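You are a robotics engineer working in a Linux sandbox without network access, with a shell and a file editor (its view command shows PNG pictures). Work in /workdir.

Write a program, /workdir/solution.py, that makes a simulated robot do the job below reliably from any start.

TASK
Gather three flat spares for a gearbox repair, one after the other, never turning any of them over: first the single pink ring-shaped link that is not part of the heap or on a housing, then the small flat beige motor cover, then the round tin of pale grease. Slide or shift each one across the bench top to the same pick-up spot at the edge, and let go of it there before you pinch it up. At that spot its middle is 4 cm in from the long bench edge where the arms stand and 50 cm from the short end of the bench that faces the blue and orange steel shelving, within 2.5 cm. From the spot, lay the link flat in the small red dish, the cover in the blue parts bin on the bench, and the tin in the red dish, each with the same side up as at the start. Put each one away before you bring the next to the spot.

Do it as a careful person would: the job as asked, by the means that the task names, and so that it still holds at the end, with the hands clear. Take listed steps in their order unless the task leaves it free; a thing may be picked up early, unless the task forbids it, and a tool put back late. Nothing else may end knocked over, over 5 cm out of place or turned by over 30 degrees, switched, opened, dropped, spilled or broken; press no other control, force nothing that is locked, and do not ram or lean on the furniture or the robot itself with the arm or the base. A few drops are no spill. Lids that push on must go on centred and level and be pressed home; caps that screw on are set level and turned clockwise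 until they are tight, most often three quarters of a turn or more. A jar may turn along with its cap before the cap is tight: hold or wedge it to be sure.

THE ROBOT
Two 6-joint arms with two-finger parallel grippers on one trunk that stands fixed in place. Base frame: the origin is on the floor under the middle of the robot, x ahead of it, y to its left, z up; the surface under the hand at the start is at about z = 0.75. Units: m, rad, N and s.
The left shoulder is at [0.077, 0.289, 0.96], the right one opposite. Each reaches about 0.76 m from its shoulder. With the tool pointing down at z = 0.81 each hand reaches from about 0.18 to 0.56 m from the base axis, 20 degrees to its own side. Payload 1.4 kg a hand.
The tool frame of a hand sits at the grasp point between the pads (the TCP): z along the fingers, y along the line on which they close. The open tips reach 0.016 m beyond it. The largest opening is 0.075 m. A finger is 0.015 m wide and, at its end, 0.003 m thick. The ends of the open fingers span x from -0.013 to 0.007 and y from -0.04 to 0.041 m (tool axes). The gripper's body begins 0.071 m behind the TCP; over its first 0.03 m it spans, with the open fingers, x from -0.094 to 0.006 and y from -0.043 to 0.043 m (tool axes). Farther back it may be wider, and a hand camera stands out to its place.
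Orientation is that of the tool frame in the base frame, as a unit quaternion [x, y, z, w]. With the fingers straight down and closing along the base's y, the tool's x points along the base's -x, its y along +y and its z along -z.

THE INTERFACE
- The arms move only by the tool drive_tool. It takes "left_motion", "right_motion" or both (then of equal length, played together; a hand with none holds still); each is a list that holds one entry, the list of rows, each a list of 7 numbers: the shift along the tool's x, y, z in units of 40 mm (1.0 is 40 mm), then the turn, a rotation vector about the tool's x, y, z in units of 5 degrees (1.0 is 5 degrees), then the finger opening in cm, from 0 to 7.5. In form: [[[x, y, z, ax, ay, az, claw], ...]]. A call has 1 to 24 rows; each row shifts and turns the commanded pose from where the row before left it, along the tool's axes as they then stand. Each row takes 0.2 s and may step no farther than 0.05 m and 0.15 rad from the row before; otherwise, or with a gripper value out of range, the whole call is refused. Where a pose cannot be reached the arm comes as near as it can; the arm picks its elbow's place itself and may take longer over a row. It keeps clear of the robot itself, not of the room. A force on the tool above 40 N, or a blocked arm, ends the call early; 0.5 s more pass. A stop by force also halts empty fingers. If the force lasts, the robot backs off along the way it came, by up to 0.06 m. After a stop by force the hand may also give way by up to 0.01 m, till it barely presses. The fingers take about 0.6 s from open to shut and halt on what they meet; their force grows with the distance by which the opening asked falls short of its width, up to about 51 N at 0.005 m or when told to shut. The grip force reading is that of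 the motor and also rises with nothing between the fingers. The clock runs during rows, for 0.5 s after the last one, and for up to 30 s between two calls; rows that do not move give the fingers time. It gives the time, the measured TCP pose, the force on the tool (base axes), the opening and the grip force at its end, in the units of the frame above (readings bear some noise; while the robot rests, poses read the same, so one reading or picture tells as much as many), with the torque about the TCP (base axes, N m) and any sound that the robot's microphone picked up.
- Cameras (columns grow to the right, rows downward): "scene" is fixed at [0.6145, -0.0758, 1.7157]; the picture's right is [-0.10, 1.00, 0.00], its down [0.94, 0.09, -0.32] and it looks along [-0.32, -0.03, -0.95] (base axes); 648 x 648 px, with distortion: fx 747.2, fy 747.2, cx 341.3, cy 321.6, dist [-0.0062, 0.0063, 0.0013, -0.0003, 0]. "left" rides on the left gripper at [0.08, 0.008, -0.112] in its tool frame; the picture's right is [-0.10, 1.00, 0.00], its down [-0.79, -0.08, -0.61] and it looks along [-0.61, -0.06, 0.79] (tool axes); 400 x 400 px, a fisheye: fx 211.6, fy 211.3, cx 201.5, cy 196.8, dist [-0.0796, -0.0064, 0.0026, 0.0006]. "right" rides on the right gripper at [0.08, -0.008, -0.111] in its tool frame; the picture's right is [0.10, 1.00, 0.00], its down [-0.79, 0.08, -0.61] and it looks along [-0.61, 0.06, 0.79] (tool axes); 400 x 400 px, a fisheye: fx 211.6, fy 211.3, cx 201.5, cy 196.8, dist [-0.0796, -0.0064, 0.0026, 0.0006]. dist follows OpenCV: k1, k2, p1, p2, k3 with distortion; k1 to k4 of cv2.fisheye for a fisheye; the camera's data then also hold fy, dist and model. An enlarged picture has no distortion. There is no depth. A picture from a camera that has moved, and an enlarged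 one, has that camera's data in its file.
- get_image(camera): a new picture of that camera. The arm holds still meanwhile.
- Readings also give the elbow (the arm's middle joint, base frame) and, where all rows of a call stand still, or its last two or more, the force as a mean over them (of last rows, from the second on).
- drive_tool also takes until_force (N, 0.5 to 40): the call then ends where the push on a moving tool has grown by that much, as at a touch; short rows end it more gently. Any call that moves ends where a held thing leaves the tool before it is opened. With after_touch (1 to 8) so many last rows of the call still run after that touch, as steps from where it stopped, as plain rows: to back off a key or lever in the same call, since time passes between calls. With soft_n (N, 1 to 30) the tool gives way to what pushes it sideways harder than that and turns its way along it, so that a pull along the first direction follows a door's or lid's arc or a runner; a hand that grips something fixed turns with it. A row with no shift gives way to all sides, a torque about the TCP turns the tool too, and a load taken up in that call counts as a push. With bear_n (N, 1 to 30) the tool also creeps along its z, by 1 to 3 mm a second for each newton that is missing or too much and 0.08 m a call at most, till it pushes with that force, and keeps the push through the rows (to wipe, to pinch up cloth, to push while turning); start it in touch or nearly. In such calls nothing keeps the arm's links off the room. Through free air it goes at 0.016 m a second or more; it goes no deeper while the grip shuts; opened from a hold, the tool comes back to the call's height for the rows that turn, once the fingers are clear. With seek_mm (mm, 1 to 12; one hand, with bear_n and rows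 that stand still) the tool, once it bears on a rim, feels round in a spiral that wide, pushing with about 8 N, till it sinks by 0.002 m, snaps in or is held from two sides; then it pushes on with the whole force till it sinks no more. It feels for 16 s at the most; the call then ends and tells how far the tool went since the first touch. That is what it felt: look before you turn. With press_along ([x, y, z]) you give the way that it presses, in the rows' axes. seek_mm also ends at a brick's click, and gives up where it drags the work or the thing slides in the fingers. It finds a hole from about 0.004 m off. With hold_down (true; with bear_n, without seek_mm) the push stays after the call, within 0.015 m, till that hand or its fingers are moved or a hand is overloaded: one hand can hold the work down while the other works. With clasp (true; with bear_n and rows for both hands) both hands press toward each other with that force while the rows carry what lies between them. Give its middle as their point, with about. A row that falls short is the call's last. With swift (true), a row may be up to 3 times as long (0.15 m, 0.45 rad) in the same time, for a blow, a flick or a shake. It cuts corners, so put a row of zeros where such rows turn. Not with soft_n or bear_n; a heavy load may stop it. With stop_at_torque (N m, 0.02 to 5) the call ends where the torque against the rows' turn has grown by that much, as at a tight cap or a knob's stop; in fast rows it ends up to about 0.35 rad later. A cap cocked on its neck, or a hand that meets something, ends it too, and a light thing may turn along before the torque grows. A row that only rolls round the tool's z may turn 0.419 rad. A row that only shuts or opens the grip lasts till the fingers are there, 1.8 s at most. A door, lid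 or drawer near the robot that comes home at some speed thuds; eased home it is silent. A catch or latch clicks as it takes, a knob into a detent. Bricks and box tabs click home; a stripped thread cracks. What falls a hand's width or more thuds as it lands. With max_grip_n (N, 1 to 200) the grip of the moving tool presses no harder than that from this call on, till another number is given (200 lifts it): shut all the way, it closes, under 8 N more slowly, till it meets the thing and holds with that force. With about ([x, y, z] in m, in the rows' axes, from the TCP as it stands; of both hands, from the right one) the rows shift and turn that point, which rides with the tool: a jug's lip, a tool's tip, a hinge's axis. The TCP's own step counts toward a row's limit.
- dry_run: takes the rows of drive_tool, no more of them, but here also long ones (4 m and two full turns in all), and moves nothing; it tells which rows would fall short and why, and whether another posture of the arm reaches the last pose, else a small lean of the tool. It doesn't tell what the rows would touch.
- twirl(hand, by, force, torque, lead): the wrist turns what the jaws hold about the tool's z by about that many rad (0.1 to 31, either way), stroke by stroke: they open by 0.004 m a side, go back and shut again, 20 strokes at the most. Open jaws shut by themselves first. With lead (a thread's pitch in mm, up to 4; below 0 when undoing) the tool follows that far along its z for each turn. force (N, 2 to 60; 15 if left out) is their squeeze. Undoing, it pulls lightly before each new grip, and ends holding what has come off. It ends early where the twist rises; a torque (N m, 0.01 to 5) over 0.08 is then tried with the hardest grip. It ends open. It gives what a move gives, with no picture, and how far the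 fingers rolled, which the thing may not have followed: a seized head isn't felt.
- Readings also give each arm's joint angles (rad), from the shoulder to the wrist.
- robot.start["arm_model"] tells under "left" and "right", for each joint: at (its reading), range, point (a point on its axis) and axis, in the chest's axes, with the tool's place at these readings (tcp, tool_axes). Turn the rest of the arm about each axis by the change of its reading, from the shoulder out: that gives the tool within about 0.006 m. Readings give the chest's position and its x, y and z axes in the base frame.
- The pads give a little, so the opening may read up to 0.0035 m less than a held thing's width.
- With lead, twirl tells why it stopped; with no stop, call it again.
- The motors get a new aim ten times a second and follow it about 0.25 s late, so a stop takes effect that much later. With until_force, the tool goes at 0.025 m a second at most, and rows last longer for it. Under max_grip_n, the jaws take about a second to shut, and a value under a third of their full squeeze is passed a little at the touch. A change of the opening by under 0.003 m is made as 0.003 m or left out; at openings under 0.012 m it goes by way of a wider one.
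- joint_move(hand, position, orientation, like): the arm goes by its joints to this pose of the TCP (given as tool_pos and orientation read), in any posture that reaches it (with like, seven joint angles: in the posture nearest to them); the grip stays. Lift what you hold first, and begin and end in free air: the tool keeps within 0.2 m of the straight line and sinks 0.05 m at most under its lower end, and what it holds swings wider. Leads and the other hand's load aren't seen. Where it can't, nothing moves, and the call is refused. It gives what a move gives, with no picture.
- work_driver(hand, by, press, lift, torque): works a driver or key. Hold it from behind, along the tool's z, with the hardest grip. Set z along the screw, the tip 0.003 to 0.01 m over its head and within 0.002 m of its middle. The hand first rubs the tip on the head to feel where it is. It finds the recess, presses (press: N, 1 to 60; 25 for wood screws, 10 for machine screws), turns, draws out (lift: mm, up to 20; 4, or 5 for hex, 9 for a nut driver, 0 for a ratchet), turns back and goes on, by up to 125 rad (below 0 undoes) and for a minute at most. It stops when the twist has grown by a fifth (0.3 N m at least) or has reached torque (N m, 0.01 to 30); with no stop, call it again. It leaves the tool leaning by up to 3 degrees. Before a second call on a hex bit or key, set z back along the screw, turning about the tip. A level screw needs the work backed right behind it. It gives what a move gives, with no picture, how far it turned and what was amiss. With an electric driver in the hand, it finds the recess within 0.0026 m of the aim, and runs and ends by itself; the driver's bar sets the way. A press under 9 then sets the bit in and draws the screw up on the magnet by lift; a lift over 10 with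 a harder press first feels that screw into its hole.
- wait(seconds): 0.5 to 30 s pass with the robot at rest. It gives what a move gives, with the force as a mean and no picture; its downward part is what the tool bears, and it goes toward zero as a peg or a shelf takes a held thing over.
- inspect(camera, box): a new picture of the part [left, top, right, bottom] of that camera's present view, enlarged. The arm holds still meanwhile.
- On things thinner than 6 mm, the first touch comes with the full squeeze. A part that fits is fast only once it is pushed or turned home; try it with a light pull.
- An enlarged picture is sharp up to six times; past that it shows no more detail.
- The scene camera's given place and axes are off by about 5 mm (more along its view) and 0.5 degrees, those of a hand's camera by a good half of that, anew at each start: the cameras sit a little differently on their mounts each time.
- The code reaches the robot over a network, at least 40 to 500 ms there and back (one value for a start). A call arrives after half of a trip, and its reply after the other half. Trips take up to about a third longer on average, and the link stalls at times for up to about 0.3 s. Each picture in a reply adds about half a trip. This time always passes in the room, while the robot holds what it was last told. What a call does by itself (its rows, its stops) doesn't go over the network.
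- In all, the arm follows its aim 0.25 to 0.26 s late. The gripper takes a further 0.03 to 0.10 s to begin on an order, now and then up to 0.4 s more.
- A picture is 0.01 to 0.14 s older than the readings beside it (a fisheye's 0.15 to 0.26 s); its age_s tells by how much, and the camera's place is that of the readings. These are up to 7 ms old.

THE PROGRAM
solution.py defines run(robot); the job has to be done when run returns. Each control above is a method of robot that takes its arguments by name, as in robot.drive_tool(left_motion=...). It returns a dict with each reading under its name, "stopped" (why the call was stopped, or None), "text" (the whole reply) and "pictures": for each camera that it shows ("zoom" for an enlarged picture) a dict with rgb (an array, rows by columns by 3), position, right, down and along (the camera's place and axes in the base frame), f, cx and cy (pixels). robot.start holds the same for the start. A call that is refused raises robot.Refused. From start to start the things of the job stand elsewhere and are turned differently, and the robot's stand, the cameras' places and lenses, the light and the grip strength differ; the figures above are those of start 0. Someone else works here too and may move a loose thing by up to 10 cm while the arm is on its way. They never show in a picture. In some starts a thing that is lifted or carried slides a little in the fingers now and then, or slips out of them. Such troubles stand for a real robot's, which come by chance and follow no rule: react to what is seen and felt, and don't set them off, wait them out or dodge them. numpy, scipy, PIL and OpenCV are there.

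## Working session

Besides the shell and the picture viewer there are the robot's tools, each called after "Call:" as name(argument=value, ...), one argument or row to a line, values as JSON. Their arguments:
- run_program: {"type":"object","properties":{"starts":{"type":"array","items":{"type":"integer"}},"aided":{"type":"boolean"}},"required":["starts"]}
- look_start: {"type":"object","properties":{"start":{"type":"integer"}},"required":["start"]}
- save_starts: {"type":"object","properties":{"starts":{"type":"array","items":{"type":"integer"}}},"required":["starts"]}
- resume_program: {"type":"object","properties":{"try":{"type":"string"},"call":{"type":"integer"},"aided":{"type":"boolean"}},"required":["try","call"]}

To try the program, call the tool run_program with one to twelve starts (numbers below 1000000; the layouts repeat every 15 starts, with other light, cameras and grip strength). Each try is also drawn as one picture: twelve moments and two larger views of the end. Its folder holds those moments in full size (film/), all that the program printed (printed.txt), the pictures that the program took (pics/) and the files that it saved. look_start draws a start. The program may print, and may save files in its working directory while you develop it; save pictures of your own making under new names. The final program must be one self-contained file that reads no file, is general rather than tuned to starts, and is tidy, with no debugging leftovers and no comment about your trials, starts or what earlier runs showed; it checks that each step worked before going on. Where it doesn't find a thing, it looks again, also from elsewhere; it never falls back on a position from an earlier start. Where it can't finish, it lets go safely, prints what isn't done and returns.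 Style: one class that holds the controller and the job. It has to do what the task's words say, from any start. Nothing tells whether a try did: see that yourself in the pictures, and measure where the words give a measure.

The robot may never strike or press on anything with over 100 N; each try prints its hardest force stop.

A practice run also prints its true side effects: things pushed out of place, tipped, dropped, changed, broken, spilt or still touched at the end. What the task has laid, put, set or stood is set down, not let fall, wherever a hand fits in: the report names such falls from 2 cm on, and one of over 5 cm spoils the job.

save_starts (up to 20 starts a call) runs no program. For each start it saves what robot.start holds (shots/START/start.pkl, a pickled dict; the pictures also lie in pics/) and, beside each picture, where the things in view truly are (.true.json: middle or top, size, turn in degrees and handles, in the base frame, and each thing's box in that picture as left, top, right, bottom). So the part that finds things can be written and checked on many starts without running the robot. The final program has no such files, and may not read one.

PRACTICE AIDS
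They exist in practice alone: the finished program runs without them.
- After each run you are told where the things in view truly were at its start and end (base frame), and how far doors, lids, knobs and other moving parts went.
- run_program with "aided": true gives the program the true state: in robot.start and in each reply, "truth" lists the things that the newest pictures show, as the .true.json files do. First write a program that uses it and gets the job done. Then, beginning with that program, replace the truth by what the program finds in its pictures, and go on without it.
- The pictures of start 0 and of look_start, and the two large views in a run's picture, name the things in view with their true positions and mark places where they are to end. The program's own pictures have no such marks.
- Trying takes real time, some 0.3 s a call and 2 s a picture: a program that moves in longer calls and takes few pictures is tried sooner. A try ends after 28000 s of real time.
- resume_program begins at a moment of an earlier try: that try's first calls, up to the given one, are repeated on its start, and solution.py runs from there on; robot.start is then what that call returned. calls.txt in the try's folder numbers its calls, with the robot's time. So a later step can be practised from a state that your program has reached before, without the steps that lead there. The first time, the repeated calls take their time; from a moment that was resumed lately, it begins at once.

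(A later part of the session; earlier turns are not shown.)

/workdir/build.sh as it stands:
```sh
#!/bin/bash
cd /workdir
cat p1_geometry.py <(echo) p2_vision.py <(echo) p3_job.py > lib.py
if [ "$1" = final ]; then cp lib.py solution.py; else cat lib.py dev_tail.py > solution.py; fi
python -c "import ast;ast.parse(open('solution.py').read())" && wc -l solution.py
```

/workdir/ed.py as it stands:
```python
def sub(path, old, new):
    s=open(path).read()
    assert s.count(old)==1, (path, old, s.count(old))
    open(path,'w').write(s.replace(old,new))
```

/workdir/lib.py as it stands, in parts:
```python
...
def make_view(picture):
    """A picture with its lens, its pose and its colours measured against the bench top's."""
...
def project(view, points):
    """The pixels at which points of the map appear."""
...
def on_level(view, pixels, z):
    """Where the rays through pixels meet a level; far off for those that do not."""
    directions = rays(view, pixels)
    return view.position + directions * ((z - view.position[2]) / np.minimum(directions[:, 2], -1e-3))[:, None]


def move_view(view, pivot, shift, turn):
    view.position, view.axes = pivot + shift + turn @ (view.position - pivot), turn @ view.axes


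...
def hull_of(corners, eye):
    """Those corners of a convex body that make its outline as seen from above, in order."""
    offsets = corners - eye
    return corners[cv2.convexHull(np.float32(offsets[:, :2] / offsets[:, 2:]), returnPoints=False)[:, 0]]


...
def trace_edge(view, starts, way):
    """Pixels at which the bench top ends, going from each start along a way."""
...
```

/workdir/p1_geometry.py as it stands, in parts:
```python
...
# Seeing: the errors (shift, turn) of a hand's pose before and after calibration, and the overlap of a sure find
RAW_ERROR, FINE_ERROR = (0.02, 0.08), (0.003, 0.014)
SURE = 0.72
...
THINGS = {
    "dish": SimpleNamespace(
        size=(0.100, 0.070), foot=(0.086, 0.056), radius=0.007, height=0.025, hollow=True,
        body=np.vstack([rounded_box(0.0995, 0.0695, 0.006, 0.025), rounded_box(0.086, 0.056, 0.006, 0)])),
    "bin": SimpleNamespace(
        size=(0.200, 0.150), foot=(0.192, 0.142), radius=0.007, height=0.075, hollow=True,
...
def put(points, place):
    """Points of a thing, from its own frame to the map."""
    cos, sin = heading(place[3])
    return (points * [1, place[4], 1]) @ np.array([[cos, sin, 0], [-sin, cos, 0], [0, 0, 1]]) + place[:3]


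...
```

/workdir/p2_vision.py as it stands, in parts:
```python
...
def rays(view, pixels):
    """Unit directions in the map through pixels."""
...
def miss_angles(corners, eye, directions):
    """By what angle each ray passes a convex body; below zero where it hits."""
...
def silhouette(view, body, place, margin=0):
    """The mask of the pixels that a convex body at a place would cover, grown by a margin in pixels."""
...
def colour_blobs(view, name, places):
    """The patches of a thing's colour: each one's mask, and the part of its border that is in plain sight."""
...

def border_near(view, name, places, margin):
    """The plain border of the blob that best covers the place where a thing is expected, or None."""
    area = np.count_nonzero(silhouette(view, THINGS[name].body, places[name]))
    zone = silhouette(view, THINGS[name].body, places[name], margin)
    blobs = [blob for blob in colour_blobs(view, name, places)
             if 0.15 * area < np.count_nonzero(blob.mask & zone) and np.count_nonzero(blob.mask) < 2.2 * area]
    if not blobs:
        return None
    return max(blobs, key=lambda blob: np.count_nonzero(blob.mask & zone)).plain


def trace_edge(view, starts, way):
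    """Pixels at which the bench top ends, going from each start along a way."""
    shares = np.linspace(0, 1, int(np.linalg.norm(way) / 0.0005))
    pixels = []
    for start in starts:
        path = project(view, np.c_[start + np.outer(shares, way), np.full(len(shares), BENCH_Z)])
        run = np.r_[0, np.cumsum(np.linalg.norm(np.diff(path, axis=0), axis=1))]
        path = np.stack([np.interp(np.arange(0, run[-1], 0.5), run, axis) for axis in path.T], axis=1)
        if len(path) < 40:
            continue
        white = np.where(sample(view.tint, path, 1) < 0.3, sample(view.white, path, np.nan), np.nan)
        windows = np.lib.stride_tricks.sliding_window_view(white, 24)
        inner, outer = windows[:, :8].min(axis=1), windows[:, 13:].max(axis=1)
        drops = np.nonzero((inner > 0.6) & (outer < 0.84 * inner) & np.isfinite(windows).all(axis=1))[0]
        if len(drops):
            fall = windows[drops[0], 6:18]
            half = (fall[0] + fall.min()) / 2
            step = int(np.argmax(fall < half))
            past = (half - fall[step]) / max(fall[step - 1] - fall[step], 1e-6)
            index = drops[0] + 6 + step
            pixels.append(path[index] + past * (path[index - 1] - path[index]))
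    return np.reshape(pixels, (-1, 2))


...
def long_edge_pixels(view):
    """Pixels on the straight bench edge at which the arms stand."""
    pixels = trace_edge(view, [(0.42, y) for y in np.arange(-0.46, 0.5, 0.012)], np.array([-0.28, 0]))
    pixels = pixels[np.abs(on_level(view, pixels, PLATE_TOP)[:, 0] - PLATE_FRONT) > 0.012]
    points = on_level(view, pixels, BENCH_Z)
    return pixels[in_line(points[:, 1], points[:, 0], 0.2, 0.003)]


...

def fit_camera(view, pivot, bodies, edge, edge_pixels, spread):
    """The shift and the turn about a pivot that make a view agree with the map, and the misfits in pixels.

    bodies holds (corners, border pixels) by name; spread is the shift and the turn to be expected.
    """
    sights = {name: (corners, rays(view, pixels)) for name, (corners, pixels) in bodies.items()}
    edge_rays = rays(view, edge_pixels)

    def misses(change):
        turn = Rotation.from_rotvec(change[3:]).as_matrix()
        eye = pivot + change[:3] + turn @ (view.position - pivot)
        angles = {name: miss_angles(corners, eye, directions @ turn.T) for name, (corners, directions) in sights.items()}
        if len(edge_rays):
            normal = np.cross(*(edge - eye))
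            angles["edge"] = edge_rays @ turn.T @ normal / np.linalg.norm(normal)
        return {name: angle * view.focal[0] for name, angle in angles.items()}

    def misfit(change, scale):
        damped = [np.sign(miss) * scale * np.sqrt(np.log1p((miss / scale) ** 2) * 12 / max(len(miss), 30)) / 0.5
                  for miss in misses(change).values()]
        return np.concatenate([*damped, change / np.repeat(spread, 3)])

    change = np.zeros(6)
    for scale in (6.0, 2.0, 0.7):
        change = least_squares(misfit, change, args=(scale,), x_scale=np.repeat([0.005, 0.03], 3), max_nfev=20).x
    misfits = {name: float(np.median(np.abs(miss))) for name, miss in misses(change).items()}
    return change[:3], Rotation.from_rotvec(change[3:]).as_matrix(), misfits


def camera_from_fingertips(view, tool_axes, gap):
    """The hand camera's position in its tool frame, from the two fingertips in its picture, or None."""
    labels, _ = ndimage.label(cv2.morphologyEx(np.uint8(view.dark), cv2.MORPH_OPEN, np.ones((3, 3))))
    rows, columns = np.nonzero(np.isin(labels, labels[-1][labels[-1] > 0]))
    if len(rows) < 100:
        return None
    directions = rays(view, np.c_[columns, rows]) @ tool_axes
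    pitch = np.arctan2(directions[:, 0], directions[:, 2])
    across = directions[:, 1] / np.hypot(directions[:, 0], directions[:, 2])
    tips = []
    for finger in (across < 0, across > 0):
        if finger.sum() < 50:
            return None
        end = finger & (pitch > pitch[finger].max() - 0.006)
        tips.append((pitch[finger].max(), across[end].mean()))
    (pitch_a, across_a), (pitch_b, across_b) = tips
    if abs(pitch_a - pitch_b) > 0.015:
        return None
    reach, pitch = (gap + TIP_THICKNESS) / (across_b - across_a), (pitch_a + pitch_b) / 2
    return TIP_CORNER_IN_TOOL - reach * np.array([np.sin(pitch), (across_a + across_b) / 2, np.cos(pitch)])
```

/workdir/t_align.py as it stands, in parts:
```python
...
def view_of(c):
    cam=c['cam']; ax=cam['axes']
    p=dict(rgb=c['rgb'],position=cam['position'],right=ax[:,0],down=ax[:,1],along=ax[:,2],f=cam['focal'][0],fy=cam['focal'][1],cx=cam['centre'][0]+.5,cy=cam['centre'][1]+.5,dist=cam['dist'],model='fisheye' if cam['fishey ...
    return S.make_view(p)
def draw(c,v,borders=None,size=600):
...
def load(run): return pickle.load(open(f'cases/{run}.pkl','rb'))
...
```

View /workdir/view/a.png

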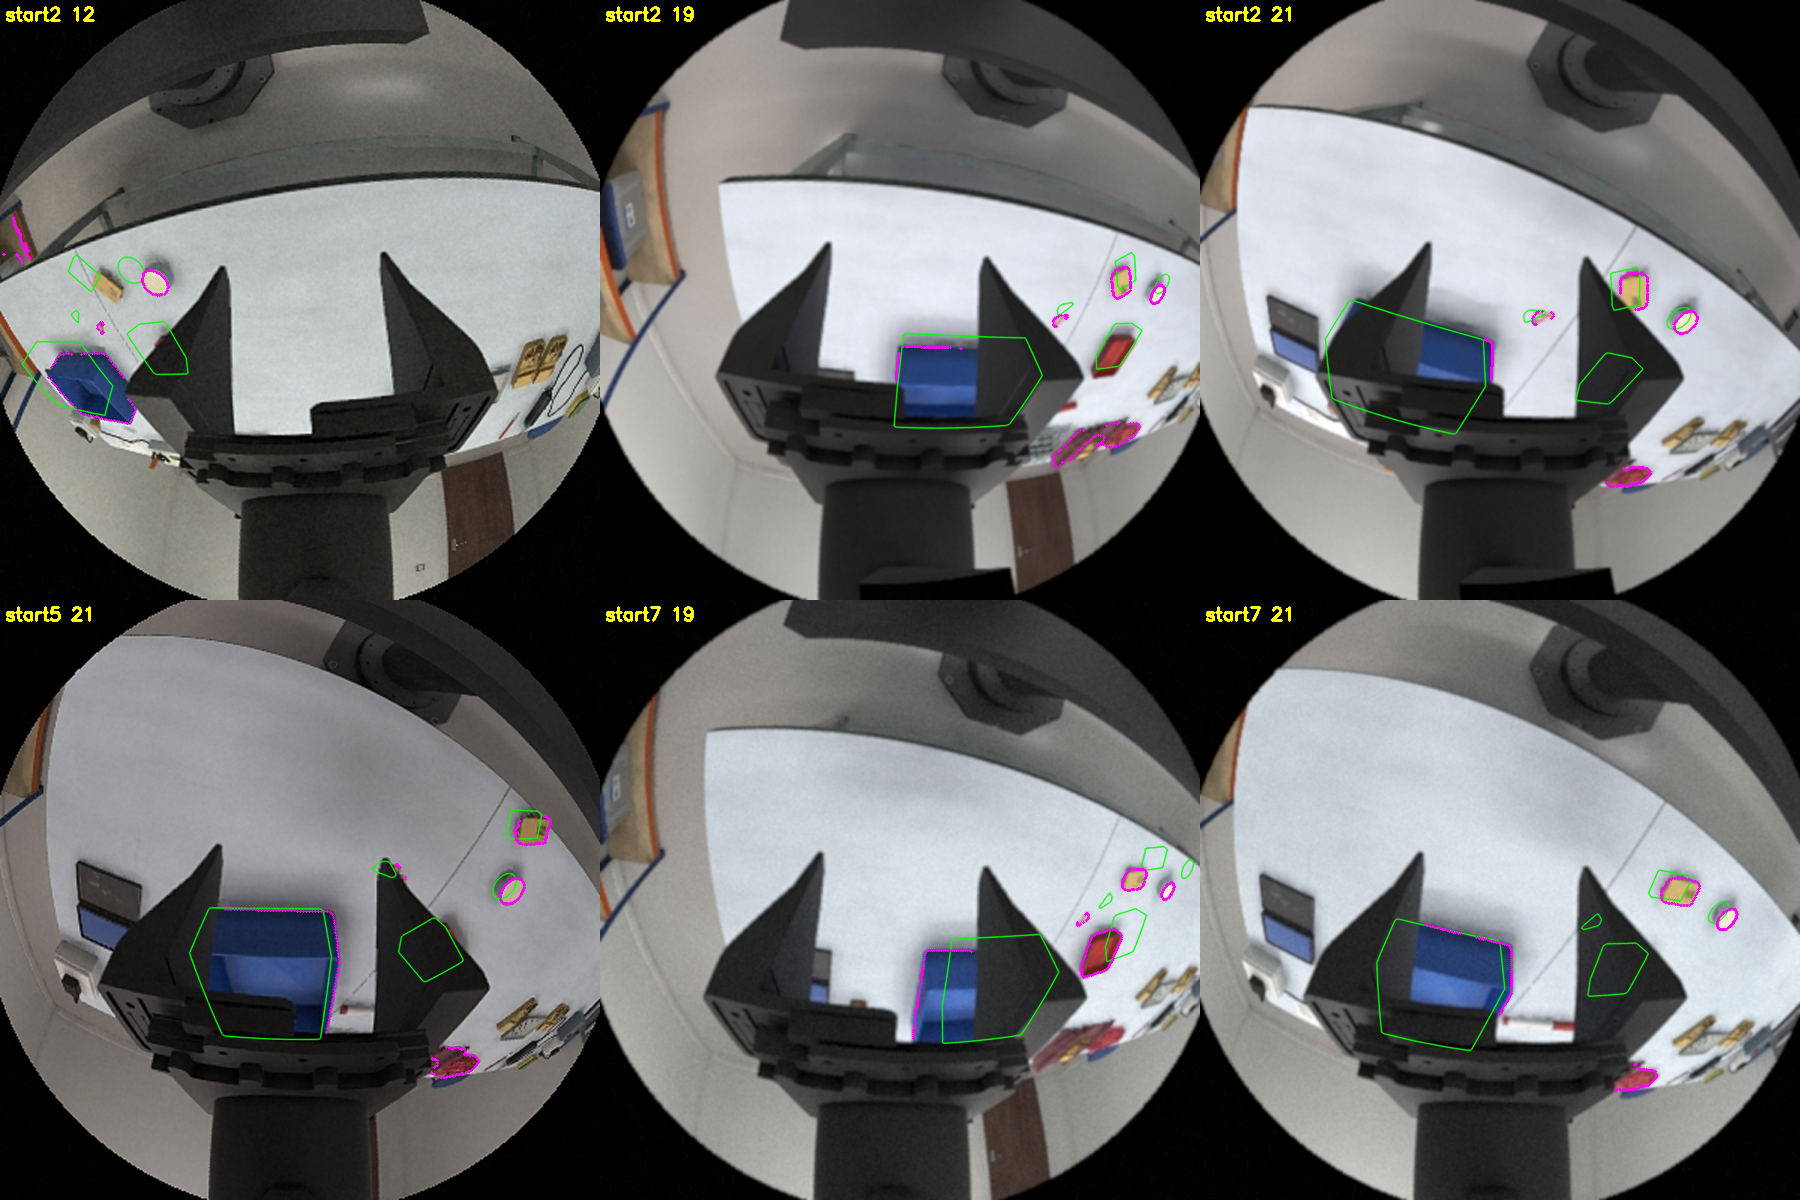

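```bash
cd /workdir && python - <<'EOF'
from ed import sub
import re
s=open('p2_vision.py').read()
a=s.index('def border_near'); b=s.index('def trace_edge'); s=s[:a]+s[b:]
a=s.index('def fit_camera'); b=s.index('def camera_from_fingertips')
s=s[:a]+'''def borders_like(view, name, places):
    """The rays through the plain border of each blob that has about the colour and the size of a thing."""
    area = np.count_nonzero(silhouette(view, THINGS[name].body, places[name]))
    return [rays(view, blob.plain) for blob in colour_blobs(view, name, places)
            if 0.15 * area < np.count_nonzero(blob.mask) < 2.2 * area]


def fit_camera(view, pivot, places, edge, spread):
    """The shift and the turn about a pivot that make a view agree with the map, and the landmarks that agree.

    spread is the shift and the turn to be expected. Landmarks are matched anew as the fit gets finer.
    """
    bodies = {name: put(THINGS[name].body, place) for name, place in places.items()}
    sights = {name: borders_like(view, name, places) for name in places}
    if edge is not None and len(pixels := long_edge_pixels(view)):
        sights["edge"] = [rays(view, pixels)]

    def misses(change, name, directions):
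        turn = Rotation.from_rotvec(change[3:]).as_matrix()
        eye = pivot + change[:3] + turn @ (view.position - pivot)
        if name in bodies:
            return miss_angles(bodies[name], eye, directions @ turn.T) * view.focal[0]
        normal = np.cross(*(edge - eye))
        return directions @ turn.T @ normal / np.linalg.norm(normal) * view.focal[0]

    def misfit(change, matches, scale):
        every = [misses(change, *match) / scale for match in matches.items()]
        damped = [np.sign(miss) * np.sqrt(np.log1p(miss ** 2) * 24 / max(len(miss), 30)) for miss in every]
        return np.concatenate([*damped, change / np.repeat(spread, 3)])

    change = np.zeros(6)
    for gate, scale in ((40, 8), (12, 3), (4, 1.2), (1.4, 0.7)):
        matches = {}
        for name, borders in sights.items():
            offsets = [np.median(np.abs(misses(change, name, border))) for border in borders]
            if min(offsets, default=gate) < gate:
                matches[name] = borders[np.argmin(offsets)]
        steps = np.repeat([0.005, 0.03], 3)
        change = least_squares(misfit, change, args=(matches, scale), x_scale=steps, max_nfev=20).x
    return change[:3], Rotation.from_rotvec(change[3:]).as_matrix(), list(matches)


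'''+s[b:]
open('p2_vision.py','w').write(s)
sub('p1_geometry.py','RAW_ERROR, FINE_ERROR = (0.02, 0.08), (0.003, 0.014)','RAW_ERROR, FINE_ERROR = (0.02, 0.08), (0.006, 0.025)')
EOF
cp solution.py old_solution_012.py; ./build.sh final; cat > t_align2.py <<'EOF'
from t_align import *
from scipy.spatial.transform import Rotation
import time
for f in sorted(glob.glob(sys.argv[1] if len(sys.argv)>1 else 'cases/*.pkl')):
    last=None
    for c in pickle.load(open(f,'rb')):
        v=view_of(c); raw=c['a'][0][0]>0.01; carried=c['a'][1] if len(c['a'])>1 else None
        pl={n:p for n,p in c['places'].items() if n!=carried}; t=time.time()
        sh,tu,names=S.fit_camera(v,c['pivot'][:3],pl,c['edge'],S.RAW_ERROR if raw else S.FINE_ERROR)
        line=f"{c['hand'][0]} {'R' if raw else ' '} {np.round(c['pivot'][:3]*1000).astype(int)} y{np.degrees(c['pivot'][3]):.0f} d{np.round(sh*1000).astype(int)} S{np.round((sh+c['shift'])*1000).astype(int)} {np.round(Rotation.from_matrix(tu@c['turn']).as_rotvec(degrees=True),1)} {' '.join(n[0] for n in names)}"
        if line[:16]!=last: print(c['run'][-2:],c['call'],line,f'{time.time()-t:.1f}s')
        last=line[:16]
EOF
python t_align2.py
```

```text
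1155 solution.py
t1 12 l R [290 331 934] y-0 d[-8 11 11] S[-8 11 11] [-1.4 -5.2  1.9] d b l c t 0.1s
t1 14 l R [308 183 910] y-17 d[ -3 -13 -10] S[-11  -3   2] [-3.5 -3.9  2.3] d b c t 0.1s
t1 19 r R [ 291 -331  930] y-0 d[-7  4  2] S[-7  4  2] [-2.2 -0.6  3. ] d b l c t 0.1s
t1 21 r R [ 307 -182  909] y17 d[2 0 1] S[-5  5  3] [-2.9 -1.5  3. ] d b l c t 0.1s
t1 27 r   [447 -70 793] y131 d[ 1  1 -1] S[-4  6  2] [-2.1 -1.2  2.7] d b l c e 0.1s
t1 73 r   [306 -38 793] y105 d[ 1 -1 -3] S[-4  4 -2] [-2.3 -2.8  1.8] d l c 0.1s
t1 84 r   [488  24 799] y17 d[-4  3  1] S[-7  7  0] [-3.2 -1.8  2.7] d b c 0.1s
t1 96 r   [489  23 798] y17 d[ 0 -1 -2] S[-7  6 -2] [-3.8 -1.3  2.5] d b l c 0.1s
t1 103 l   [388 -42 798] y-34 d[-2  0  0] S[-13  -2   2] [-4.  -1.   1.3] d b l c e 0.1s
t1 135 r   [298 -42 793] y-49 d[ 3 -4  0] S[-4  2 -2] [-3.2 -2.1  3.1] d l c t e 0.1s
t1 148 r   [ 492 -209  847] y11 d[1 8 3] S[-3 10  2] [-2.6 -1.5  3.6] d b 0.1s
t1 164 r   [ 488 -209  850] y12 d[ 0 -2 -1] S[-4  8  1] [-2.6 -1.2  3.4] d b l c 0.1s
t1 170 l   [320 162 796] y-29 d[ 2  1 -1] S[-10  -1   1] [-4.5 -2.8  2.2] d b t e 0.1s
t1 203 r   [295 -44 798] y74 d[  2 -10   1] S[-2 -2  2] [-1.9 -1.   3.1] b l t 0.2s
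t1 212 r   [488  -9 805] y-12 d[-6  7 -1] S[-8  7  1] [-3.2 -1.6  2.4] d b l 0.1s
t1 230 r   [494 -11 805] y-13 d[ 2 -2 -1] S[-6  4  1] [-3.3 -1.5  2.5] d b l 0.1s
t2 12 l R [290 331 933] y-0 d[-11  -2   9] S[-11  -2   9] [-2.5  1.8 -4.4] b l c t 0.1s
t2 14 l R [307 181 911] y-17 d[  1   2 -10] S[-10   1   2] [-0.9  2.9 -4.4] d b c t 0.1s
t2 19 r R [ 291 -332  934] y0 d[-12  -2  -5] S[-12  -2  -5] [0.6 1.2 0.7] d b l c t 0.1s
t2 21 r R [ 307 -182  911] y17 d[ 3 -6  3] S[-8 -8  0] [-1.3  1.9  0.7] b l c t 0.1s
t2 23 r   [ 292 -331  929] y-0 d[-2  3 -5] S[-12   0  -3] [0.3 1.3 0.8] d b l c t 0.1s
t2 28 r   [461 -82 793] y-23 d[  2 -12  -3] S[ -9 -12  -2] [-2.2  1.8  0.8] d b l c 0.1s
t2 32 r   [462 -69 793] y-25 d[  1 -12  -1] S[-10 -12  -1] [-2.1  2.2  1. ] d b c 0.1s
t2 63 l   [348 -72 792] y-128 d[ 6  4 -7] S[-4  5 -5] [ 1.4  3.6 -4.5] b l c t e 0.1s
t2 91 l   [346 -56 792] y-126 d[ 0  0 -1] S[-5  5 -6] [ 1.5  3.3 -4.7] b l c t e 0.1s
t2 102 l   [504  93 797] y-87 d[-3 -8  3] S[-7 -3 -2] [ 0.1  2.9 -5.4] d b c t e 0.1s
t2 117 l   [502  94 799] y-87 d[ 0  0 -1] S[-8 -2 -3] [-0.2  3.  -5.2] d l c t e 0.1s
t2 124 l   [375   5 793] y37 d[-6  9  3] S[-14   7   0] [ 0.2  3.4 -4.8] d b c t e 0.1s
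t2 153 r   [346 -50 795] y37 d[  4 -14  -4] S[ -6 -13  -4] [-3.3  1.2  0.4] d b c e 0.1s
t2 157 r   [344 -30 794] y36 d[0 2 0] S[-10   3   0] [-2.5  1.1 -2.2] b c 0.1s
t2 164 r   [345 -50 794] y37 d[  3 -18  -2] S[ -6 -14  -3] [-3.3  1.4  0.4] d b c e 0.1s
t2 168 r   [343 -31 794] y33 d[-1 -1 -5] S[-10   3  -6] [-4.9  1.2 -3.5] d b c t 0.1s
t2 175 r   [346 -49 794] y37 d[  3 -17   2] S[ -7 -14  -3] [-3.4  1.3  0.4] d b c e 0.1s
t2 179 r   [339 -35 794] y33 d[-3 -4  4] S[-13   0  -1] [-3.4  1.3 -3.1] d b c 0.1s
t2 186 r   [345 -50 794] y37 d[  5 -15   0] S[ -7 -14  -3] [-3.4  1.4  0.4] d b c e 0.1s
t2 190 r   [339 -35 794] y33 d[1 0 1] S[-10   1  -2] [-4.5  1.7 -3.1] d b c 0.1s
t2 197 r   [344 -50 794] y37 d[  4 -15   0] S[ -7 -14  -3] [-3.4  1.4  0.4] d b c e 0.1s
t2 201 r   [340 -35 795] y33 d[ 0 -1  0] S[-10   0  -2] [-4.6  1.8 -2.8] d b c 0.1s
t2 208 r   [343 -49 793] y37 d[  4 -14  -1] S[ -6 -14  -3] [-3.4  1.4  0.3] d b c e 0.1s
t2 212 r   [338 -36 794] y33 d[0 0 0] S[-10   0  -2] [-4.4  1.6 -2.8] d b c 0.1s
t2 219 r   [344 -49 793] y37 d[  3 -14   0] S[ -7 -14  -2] [-3.4  1.4  0.4] d b c e 0.1s
t2 223 r   [339 -36 793] y33 d[0 0 0] S[-10   0  -2] [-4.5  1.8 -2.6] d b c 0.1s
t2 230 r   [343 -49 793] y37 d[  4 -14   0] S[ -6 -14  -3] [-3.5  1.4  0.3] d b c e 0.1s
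t2 234 r   [340 -36 793] y33 d[ 0 -1  1] S[-10  -1  -2] [-4.4  1.8 -2.6] d b c 0.1s
t2 241 r   [343 -49 793] y37 d[  4 -13  -1] S[ -7 -14  -3] [-3.4  1.4  0.4] d b c e 0.1s
t2 245 r   [339 -36 794] y34 d[0 0 0] S[-10  -1  -2] [-4.4  1.8 -2.5] d b c 0.1s
t2 252 r   [343 -49 792] y37 d[  3 -12  -1] S[ -6 -13  -3] [-3.3  1.3  0.4] d b c e 0.1s
t2 256 r   [338 -37 792] y33 d[ 1 -1  0] S[-9 -3 -2] [-4.3  1.7 -2.3] d b c 0.1s
t2 263 r   [343 -49 793] y37 d[  3 -12  -1] S[ -6 -14  -3] [-3.4  1.4  0.3] d b c e 0.1s
t2 275 r   [ 567 -211  848] y2 d[-6  9  2] S[-12  -5  -1] [-1.4  1.9  0.7] d b 0.1s
t2 289 r   [ 566 -212  849] y2 d[-1 -2  0] S[-13  -7  -1] [-1.3  2.   0.5] d b l 0.1s
t3 12 l R [290 331 933] y0 d[ 7 12  8] S[ 7 12  8] [-0.9  1.7  1.4] d c t 0.1s
t3 14 l R [308 181 912] y-17 d[ 1  2 -4] S[ 8 13  4] [0.9 1.8 1.2] d l c t 0.1s
t3 19 r R [ 292 -330  934] y0 d[ 8 12  7] S[ 8 12  7] [-0.2 -0.7 -0.4] d l c t 0.1s
t3 21 r R [ 308 -180  910] y18 d[-8 11 21] S[ 1 22 27] [-5.6 -0.2 -2.3] d b l c t 0.1s
t3 27 r   [ 324 -153  787] y120 d[  8 -15 -26] S[9 7 2] [-1.7 -1.7 -0.1] d l 0.1s
t3 35 r   [ 324 -155  788] y120 d[  7 -14 -27] S[8 8 1] [-0.3 -0.3  0.1] d l e 0.1s
t3 43 r   [ 323 -154  788] y120 d[  8 -15 -26] S[8 7 1] [-0.3 -0.3 -0. ] d l e 0.1s
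t3 59 r   [ 324 -154  789] y121 d[  7 -15 -27] S[8 7 1] [-0.2 -0.3 -0.2] d l e 0.1s
t3 75 r   [ 325 -153  788] y120 d[  9 -16 -24] S[10  6  4] [-0.8  0.6  0.8] d b l 0.1s
t3 83 r   [ 323 -155  788] y120 d[  8 -16 -27] S[9 7 1] [-0.3 -0.3 -0.1] d l e 0.1s
t3 91 r   [ 324 -155  786] y121 d[  8 -15 -26] S[8 8 1] [-0.4 -0.3  0.2] d l e 0.1s
t3 99 r   [ 325 -155  788] y120 d[  8 -15 -26] S[8 8 1] [-0.3 -0.3  0.1] d l e 0.1s
t3 107 r   [ 323 -154  788] y121 d[  9 -17 -23] S[10  6  4] [-0.8  0.6  0.7] d b l 0.1s
t3 115 r   [ 325 -155  787] y120 d[  8 -15 -27] S[9 7 1] [-0.3 -0.3 -0.1] d l e 0.1s
t4 12 l R [291 331 931] y-0 d[-8 -4  8] S[-8 -4  8] [0.3 1.4 0. ] d b l c t 0.1s
t4 14 l R [307 182 910] y-17 d[ 0  2 -1] S[-8 -3  8] [1.7 0.7 0.2] d b l c t 0.1s
t4 19 r R [ 290 -332  933] y0 d[-14  -9   6] S[-14  -9   6] [ 0.  -1.  -2.8] d b l c t 0.1s
t4 21 r R [ 309 -180  910] y17 d[-1  2  1] S[-12  -8   4] [-0.7 -0.8 -2.9] d b l c t 0.1s
t4 26 r   [ 350 -150  792] y31 d[ 2 -4 -3] S[-11 -11   2] [ 0.1  0.3 -2.4] d b l c t e 0.1s
t4 57 r   [240 -63 790] y92 d[-1 -2 -2] S[-12 -13   0] [-0.2 -0.3 -2.6] d b l c e 0.1s
t4 69 r   [400   0 797] y-32 d[4 2 0] S[ -8 -11  -1] [-0.3 -0.1 -2.3] d b c t 0.1s
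t4 87 r   [398  -3 801] y-32 d[ 2 -2 -1] S[ -6 -12  -2] [-0.3 -0.1 -2.6] d b c t e 0.1s
t4 94 r   [257 -16 863] y38 d[-2  5  0] S[-8 -8 -2] [-1.5 -0.8 -2.5] b c t e 0.1s
t4 105 r   [256 -23 799] y38 d[ 1 -1  1] S[-8 -9 -1] [-1.6 -0.5 -2.5] b c t e 0.1s
t4 116 r   [256 -23 798] y38 d[0 0 0] S[-8 -9 -1] [-1.8 -0.4 -2.4] b c t e 0.1s
t4 127 r   [256 -22 798] y39 d[0 0 0] S[ -8 -10  -1] [-1.8 -0.3 -2.5] b c t e 0.1s
t4 138 r   [255 -22 797] y38 d[0 0 0] S[-8 -9 -1] [-1.8 -0.4 -2.5] b c t e 0.1s
t4 149 r   [256 -22 798] y39 d[0 0 0] S[-8 -9 -1] [-1.7 -0.4 -2.4] b c t e 0.1s
t4 160 r   [258 -22 798] y39 d[0 0 0] S[-8 -9 -1] [-1.7 -0.4 -2.4] b c t e 0.1s
t4 171 r   [257 -23 798] y39 d[0 0 0] S[-7 -9 -1] [-1.8 -0.3 -2.4] b c t e 0.1s
t4 182 r   [257 -23 799] y39 d[0 0 0] S[ -8 -10  -1] [-1.7 -0.4 -2.5] b c t e 0.1s
t4 193 r   [257 -24 799] y38 d[0 0 0] S[-8 -9 -1] [-1.7 -0.3 -2.4] b c t e 0.1s
t4 204 r   [258 -23 799] y39 d[1 0 0] S[-7 -9 -1] [-1.8 -0.3 -2.5] b c t e 0.1s
t4 215 r   [257 -23 800] y38 d[0 0 0] S[-7 -9 -1] [-1.7 -0.3 -2.5] b c t e 0.1s
t5 12 l R [290 330 933] y-0 d[1 1 3] S[1 1 3] [ 0.3 -1.3 -1.2] d b l c t 0.1s
t5 14 l R [307 183 913] y-17 d[-1 -3 -1] S[ 1 -2  3] [ 0.6 -1.5 -1. ] d l c t 0.1s
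t5 19 r R [ 289 -331  932] y0 d[-4  0  5] S[-4  0  5] [-0.6  1.4 -1.3] d l c t 0.1s
t5 21 r R [ 306 -183  911] y17 d[ 4 -6 -3] S[ 1 -5  2] [-1.9  1.4 -1.1] b l c t 0.1s
t5 26 r   [369 -57 790] y105 d[ 2 -7 -2] S[  2 -13  -1] [-2.1  0.9 -1.1] d b l e 0.1s
t5 56 l   [261  -8 793] y-88 d[ 0 -1 -5] S[ 1 -3 -2] [ 0.5 -1.8 -0.8] d b l c t 0.1s
t5 68 l   [467  85 797] y-29 d[ 0 -1  4] S[ 1 -4  3] [ 0.8 -0.6 -1.9] d t 0.1s
t5 81 l   [469  85 800] y-29 d[ 0  0 -2] S[ 0 -3  1] [-0.4 -1.1 -2.2] d t 0.1s
t5 90 l   [233  75 794] y-60 d[ 3 -2 -5] S[ 3 -5 -5] [-0.3 -1.2 -0.9] d b l c t e 0.1s
t5 114 r   [255   2 793] y90 d[ 3 -3 -4] S[  5 -16  -5] [-2.5  0.1 -1.3] d l c e 0.1s
t5 124 r   [ 532 -135  850] y22 d[-8 10  4] S[-2 -6 -1] [-1.5  1.6 -1.1] d b l 0.1s
t5 140 r   [ 533 -136  851] y22 d[-7 -2  6] S[ -1 -17   2] [-0.9  1.3 -1.1] d l c 0.1s
t5 147 l   [315  98 799] y-79 d[-1  0  2] S[ 2 -5 -3] [ 0.  -1.  -1.1] d b l t e 0.1s
t5 174 l   [256   0 799] y-81 d[0 3 2] S[ 2 -2 -1] [ 0.1 -1.  -0.9] d b l t e 0.1s
t5 183 l   [446  65 805] y-29 d[-1 -1  1] S[ 1 -4  0] [ 0.6 -1.3 -0.9] d b l 0.1s
t5 198 l   [444  67 800] y-29 d[ 1  2 -1] S[ 2 -2  0] [ 0.7 -1.3 -0.6] d b l 0.1s
t6 12 l R [292 332 933] y-0 d[ 2 -9  4] S[ 2 -9  4] [ 0.1 -2.3 -0.5] d b l c t 0.1s
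t6 14 l R [309 181 907] y-17 d[  3 -13 -11] S[  5 -22  -8] [-0.2 -3.1  0.2] d b l c t 0.1s
t6 19 r R [ 289 -330  933] y0 d[ -6 -20   7] S[ -6 -20   7] [-0.2 -1.5  2.3] d l c t 0.1s
t6 21 r R [ 307 -182  910] y17 d[  1  15 -15] S[-6 -7  0] [-0.2 -2.2  0.9] d b c t 0.1s
t6 26 l   [482  36 794] y-6 d[-2  6 10] S[  2 -18   1] [-0.6 -2.6 -0.2] d b l c t 0.1s
t6 61 l   [359 -22 793] y-32 d[-2 -2  2] S[  0 -20   3] [-0.5 -1.5 -0.2] d b c e 0.1s
t6 65 l   [ 348 -102  792] y-34 d[-1 -2 -3] S[ -1 -22  -1] [-0.5 -1.7 -0.3] d b l c e 0.1s
t6 71 r   [347 -98 790] y-32 d[ 3 -6  2] S[  1 -15  -2] [ 1.6 -1.2  2.4] d l c e 0.1s
t6 98 l   [356 -17 792] y-32 d[1 2 2] S[  1 -20   2] [-0.5 -1.9 -0.3] d b l c e 0.1s
t6 109 l   [534  46 795] y-59 d[0 0 1] S[  1 -19   3] [-0.1 -2.  -0.6] d b c e 0.1s
t6 128 l   [533  47 796] y-59 d[ 0  1 -1] S[  1 -19   1] [ 0.4 -1.6 -0.8] d b l c e 0.1s
t6 135 l   [392  54 792] y19 d[ 1  3 -2] S[  2 -16  -1] [-0.9 -2.3 -0.2] d b c t e 0.1s
t6 162 r   [350 -12 796] y34 d[1 2 4] S[  2 -13   3] [-0.2 -1.2  2.4] d b c e 0.1s
t6 172 r   [ 580 -144  852] y11 d[-3  3  1] S[ -1 -11   4] [-1.1 -1.6  2.6] d b l 0.1s
t6 186 r   [ 578 -145  849] y10 d[ 1 -1 -3] S[  1 -12   1] [-1.1 -0.7  2.3] d b 0.1s
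t6 194 l   [422 210 796] y-102 d[ 0 -5  2] S[  2 -21   1] [-0.3 -2.  -0.2] d b l t e 0.1s
t6 230 l   [350 -12 799] y-122 d[2 1 1] S[  4 -19   2] [ 0.4  0.5 -0.7] b t 0.1s
t6 243 l   [565  56 804] y-60 d[-4  2  3] S[  0 -19   4] [-0.2 -2.1 -0.4] d b l e 0.1s
t6 260 l   [568  55 796] y-60 d[0 2 0] S[  0 -16   4] [ 0.3 -2.3 -0.7] d b l t e 0.1s
t7 12 l R [292 332 934] y-0 d[1 4 6] S[1 4 6] [-2.1  2.2  1.9] d b l c t 0.1s
t7 14 l R [308 181 909] y-17 d[-4  5 -2] S[-3  9  4] [-0.2  2.8  2. ] d b c t 0.1s
t7 19 r R [ 292 -330  932] y-0 d[-11   6   0] S[-11   6   0] [1.5 1.4 5.1] d b l c t 0.1s
t7 21 r R [ 308 -181  912] y17 d[ 5 -5  2] S[-6  1  2] [-1.   2.4  5.1] b c t 0.1s
t7 23 r R [378 -20 912] y23 d[21 -4 29] S[-10 -16 -16] [-3.9  3.7  0.2] t 0.1s
t7 25 r   [ 292 -331  930] y0 d[-7 12  6] S[-8  5 -2] [1.6 1.1 5.7] d b l c t 0.1s
t7 30 l   [432  -2 792] y-0 d[ 2  5 -6] S[-1 14 -2] [0.3 3.1 1.8] d b l c t 0.1s
t7 66 l   [298 -36 793] y-55 d[-1  5  0] S[-2 19 -2] [1.8 3.1 1.7] d b l c e 0.1s
t7 80 l   [471  78 797] y-69 d[-3 -7  0] S[-5 12 -2] [0.3 3.4 1.2] d b c t e 0.1s
t7 94 l   [468  81 800] y-69 d[-1 -1 -2] S[-5 11 -4] [0.5 3.4 0.9] d l c t e 0.1s
t7 102 l   [339  57 794] y-74 d[3 6 2] S[-3 17 -2] [0.6 3.4 1.8] d b l c t 0.1s
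t7 129 r   [306 -39 794] y105 d[ 9 -7 -3] S[ 4 -5 -4] [-1.6  1.   5.5] d c e 0.1s
t7 142 r   [ 570 -157  852] y7 d[-11   2   2] S[-7 -3 -3] [-2.4  2.   6.2] d b l 0.1s
t7 164 r   [ 575 -159  858] y7 d[ 0 -2 -1] S[-6 -6 -4] [-2.7  2.7  5.7] d b l 0.1s
t7 172 l   [335 168 798] y-110 d[0 0 0] S[-3 16 -1] [0.3 3.6 1.5] d b l t e 0.1s
t7 205 l   [304 -43 800] y-131 d[ 4  8 -1] S[ 1 24 -3] [0.3 4.7 1.5] t 0.1s
t7 216 l   [507  85 806] y-114 d[ -8 -13   0] S[-8 11 -3] [-0.   3.5  1.5] d e 0.1s
t7 232 l   [506  88 800] y-114 d[0 0 0] S[ 1 24 -3] [0.5 4.3 0.9] e 0.1s
```

```bash
cd /workdir && cat > t_align3.py <<'EOF'
from t_align import *
ims=[]
for a in sys.argv[1:]:
    run,call=a.split(':'); c=next(c for c in load(run) if c['call']==int(call)); v=view_of(c)
    raw=c['a'][0][0]>0.01; carried=c['a'][1] if len(c['a'])>1 else None
    pl={n:p for n,p in c['places'].items() if n!=carried}
    B={n:np.vstack([b.plain for b in S.colour_blobs(v,n,pl)] or [np.zeros((0,2))]) for n in pl}
    sh,tu,names=S.fit_camera(v,c['pivot'][:3],pl,c['edge'],S.RAW_ERROR if raw else S.FINE_ERROR)[:3]
    S.move_view(v,c['pivot'][:3],sh,tu); ims.append(draw(c,v,B))
    print(a,names,{n:np.round((p[:2]-c['true'][n][:2])*1000).tolist() for n,p in pl.items() if n in c['true']})
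ims+=[ims[0]*0]*(-len(ims)%3)
cv2.imwrite('view/a.png',np.vstack([np.hstack(ims[i:i+3]) for i in range(0,len(ims),3)]))
EOF
python t_align3.py 012_start5:68 012_start5:140 012_start7:205 012_start7:216 012_start7:232 012_start6:230
```

```text
012_start5:68 ['dish', 'tin'] {'dish': [1.0, -1.0], 'bin': [0.0, -2.0], 'cover': [1.0, -0.0], 'tin': [1.0, -0.0]}
012_start5:140 ['dish', 'link', 'cover'] {'dish': [1.0, -1.0], 'bin': [-1.0, 0.0], 'link': [0.0, -4.0], 'cover': [4.0, -10.0], 'tin': [1.0, -0.0]}
012_start7:205 ['tin'] {'dish': [-3.0, 1.0], 'bin': [-4.0, 1.0], 'link': [1.0, 4.0], 'cover': [-4.0, 1.0], 'tin': [-2.0, 4.0]}
012_start7:216 ['dish', 'edge'] {'dish': [-3.0, 1.0], 'bin': [-4.0, 1.0], 'link': [1.0, 4.0], 'cover': [-4.0, 1.0]}
012_start7:232 ['edge'] {'dish': [-6.0, 5.0], 'bin': [-4.0, 1.0], 'link': [-1.0, 6.0], 'cover': [-4.0, 1.0], 'tin': [1.0, 9.0]}
012_start6:230 ['bin', 'tin'] {'dish': [-1.0, -14.0], 'bin': [0.0, -13.0], 'link': [-1.0, -17.0], 'cover': [0.0, -13.0], 'tin': [2.0, -14.0]}
```

View /workdir/view/a.png

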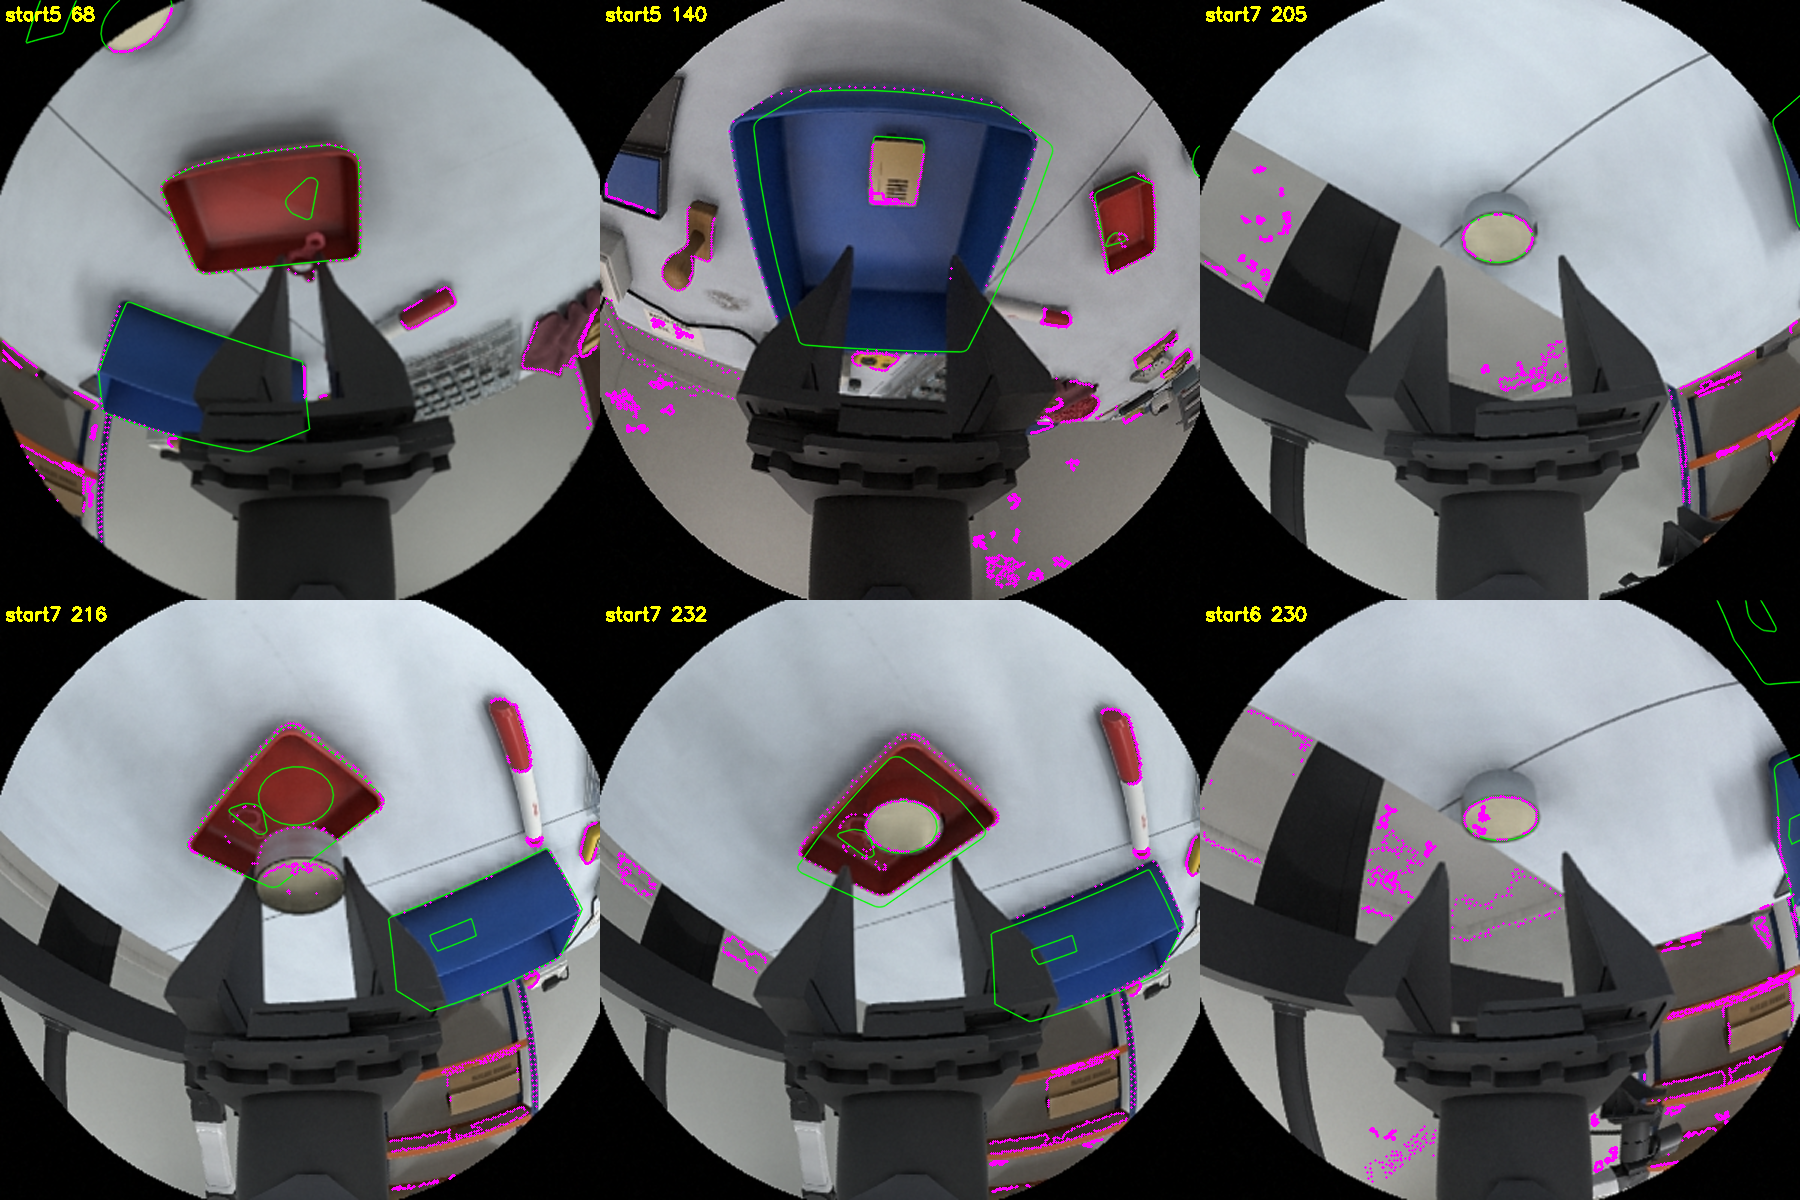

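```bash
cd /workdir && cat > t_e2.py <<'EOF'
from t_align import *
for a in sys.argv[1:]:
    run,call=a.split(':'); c=next(c for c in load(run) if c['call']==int(call)); v=view_of(c)
    px=S.trace_edge(v,[(0.42,y) for y in np.arange(-0.46,0.5,0.012)],np.array([-0.28,0]))
    print(a,v.position.round(3),c['edge'][:,0].round(3),len(px)); print((S.on_level(v,px,.75)[:,:2]*1000).round().astype(int).tolist()); print(len(S.long_edge_pixels(v)))
EOF
python t_e2.py 012_start7:205 012_start6:230 012_start1:203
cat > t_share.py <<'EOF'
import pickle, json, glob, numpy as np, cv2, lib as S
NAME={'crank link':'link','motor cover':'cover','grease tin':'tin','reject dish':'dish','pin bin':'bin'}
for k in range(60):
    st=pickle.load(open(f'shots/{k}/start.pkl','rb')); v=S.make_view(st['pictures']['scene'])
    T=[t for f in sorted(glob.glob(f'shots/{k%15}/pics/*.true.json')+glob.glob(f'shots/{k%15+15}/pics/*.true.json')) for t in (lambda j: j if isinstance(j,list) else j.get('things',[]))(json.load(open(f)))]
    out={}
    for t in T:
        if t['name'] in NAME and 'centre' in t:
            n=NAME[t['name']]; pl=np.array([*t['centre'][:2],.75,np.radians(t['yaw']+(90 if n=='bin' else 0)),1])
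            px=S.project(v,S.hull_of(S.put(S.THINGS[n].body,pl),v.position))
            out[n]=S.silhouette(v,S.THINGS[n].body,pl).sum()/cv2.contourArea(np.float32(px))
    low={n:round(float(x),2) for n,x in out.items() if x<0.97}
    if low or len(out)<5: print(k,len(out),low,v.position.round(2))
EOF
python t_share.py
```

```text
012_start7:205 [0.388 0.039 0.901] [0.254 0.26 ] 50
[[248, -460], [251, -448], [254, -436], [257, -424], [259, -412], [263, -400], [265, -388], [267, -376], [270, -364], [271, -352], [273, -340], [275, -328], [276, -316], [278, -304], [279, -292], [280, -280], [281, -268], [282, -256], [283, -244], [284, -232], [285, -220], [287, -208], [288, -196], [289, -184], [290, -172], [291, -160], [294, -148], [297, -136], [300, -124], [303, -112], [177, -100], [294, -88], [309, -76], [225, -64], [318, -52], [253, -28], [254, -16], [254, -4], [255, 8], [255, 20], [256, 32], [256, 44], [257, 56], [257, 68], [258, 80], [258, 92], [259, 104], [259, 116], [260, 128], [260, 140]]
26
012_start6:230 [0.426 0.098 0.875] [0.31  0.312] 49
[[340, -460], [340, -448], [339, -436], [339, -424], [340, -412], [339, -400], [339, -388], [340, -376], [340, -364], [340, -352], [340, -340], [340, -328], [340, -316], [340, -304], [340, -292], [340, -280], [340, -268], [340, -256], [340, -244], [340, -232], [340, -220], [340, -208], [341, -196], [340, -184], [341, -172], [341, -160], [343, -148], [344, -136], [346, -124], [347, -112], [349, -100], [312, -88], [312, -76], [312, -64], [350, -52], [369, -16], [368, -4], [239, 8], [311, 20], [311, 32], [311, 44], [311, 56], [311, 68], [311, 80], [311, 92], [311, 104], [311, 116], [311, 128], [311, 140]]
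30
012_start1:203 [ 0.268 -0.162  0.887] [0.255 0.252] 54
[[254, -148], [253, -136], [253, -124], [253, -112], [253, -100], [252, -88], [252, -76], [252, -64], [303, -52], [148, -40], [315, -28], [317, -16], [314, -4], [365, 8], [376, 20], [388, 32], [402, 44], [273, 56], [273, 68], [274, 80], [275, 92], [275, 104], [276, 116], [276, 128], [277, 140], [277, 152], [278, 164], [278, 176], [279, 188], [279, 200], [280, 212], [280, 224], [281, 236], [282, 248], [282, 260], [283, 272], [283, 284], [284, 296], [284, 308], [285, 320], [285, 332], [286, 344], [286, 356], [287, 368], [287, 380], [288, 392], [288, 404], [289, 416], [289, 428], [289, 440], [290, 452], [290, 464], [290, 476], [291, 488]]
37
3 5 {'bin': 0.28} [ 0.14 -0.12  1.77]
23 5 {'bin': 0.83} [ 0.56 -0.03  1.72]
28 5 {'bin': 0.91} [ 0.63 -0.22  1.7 ]
30 5 {'bin': 0.89} [ 0.56 -0.3   1.71]
45 5 {'bin': 0.89} [ 0.59 -0.3   1.7 ]
52 5 {'bin': 0.83} [0.69 0.07 1.72]
```

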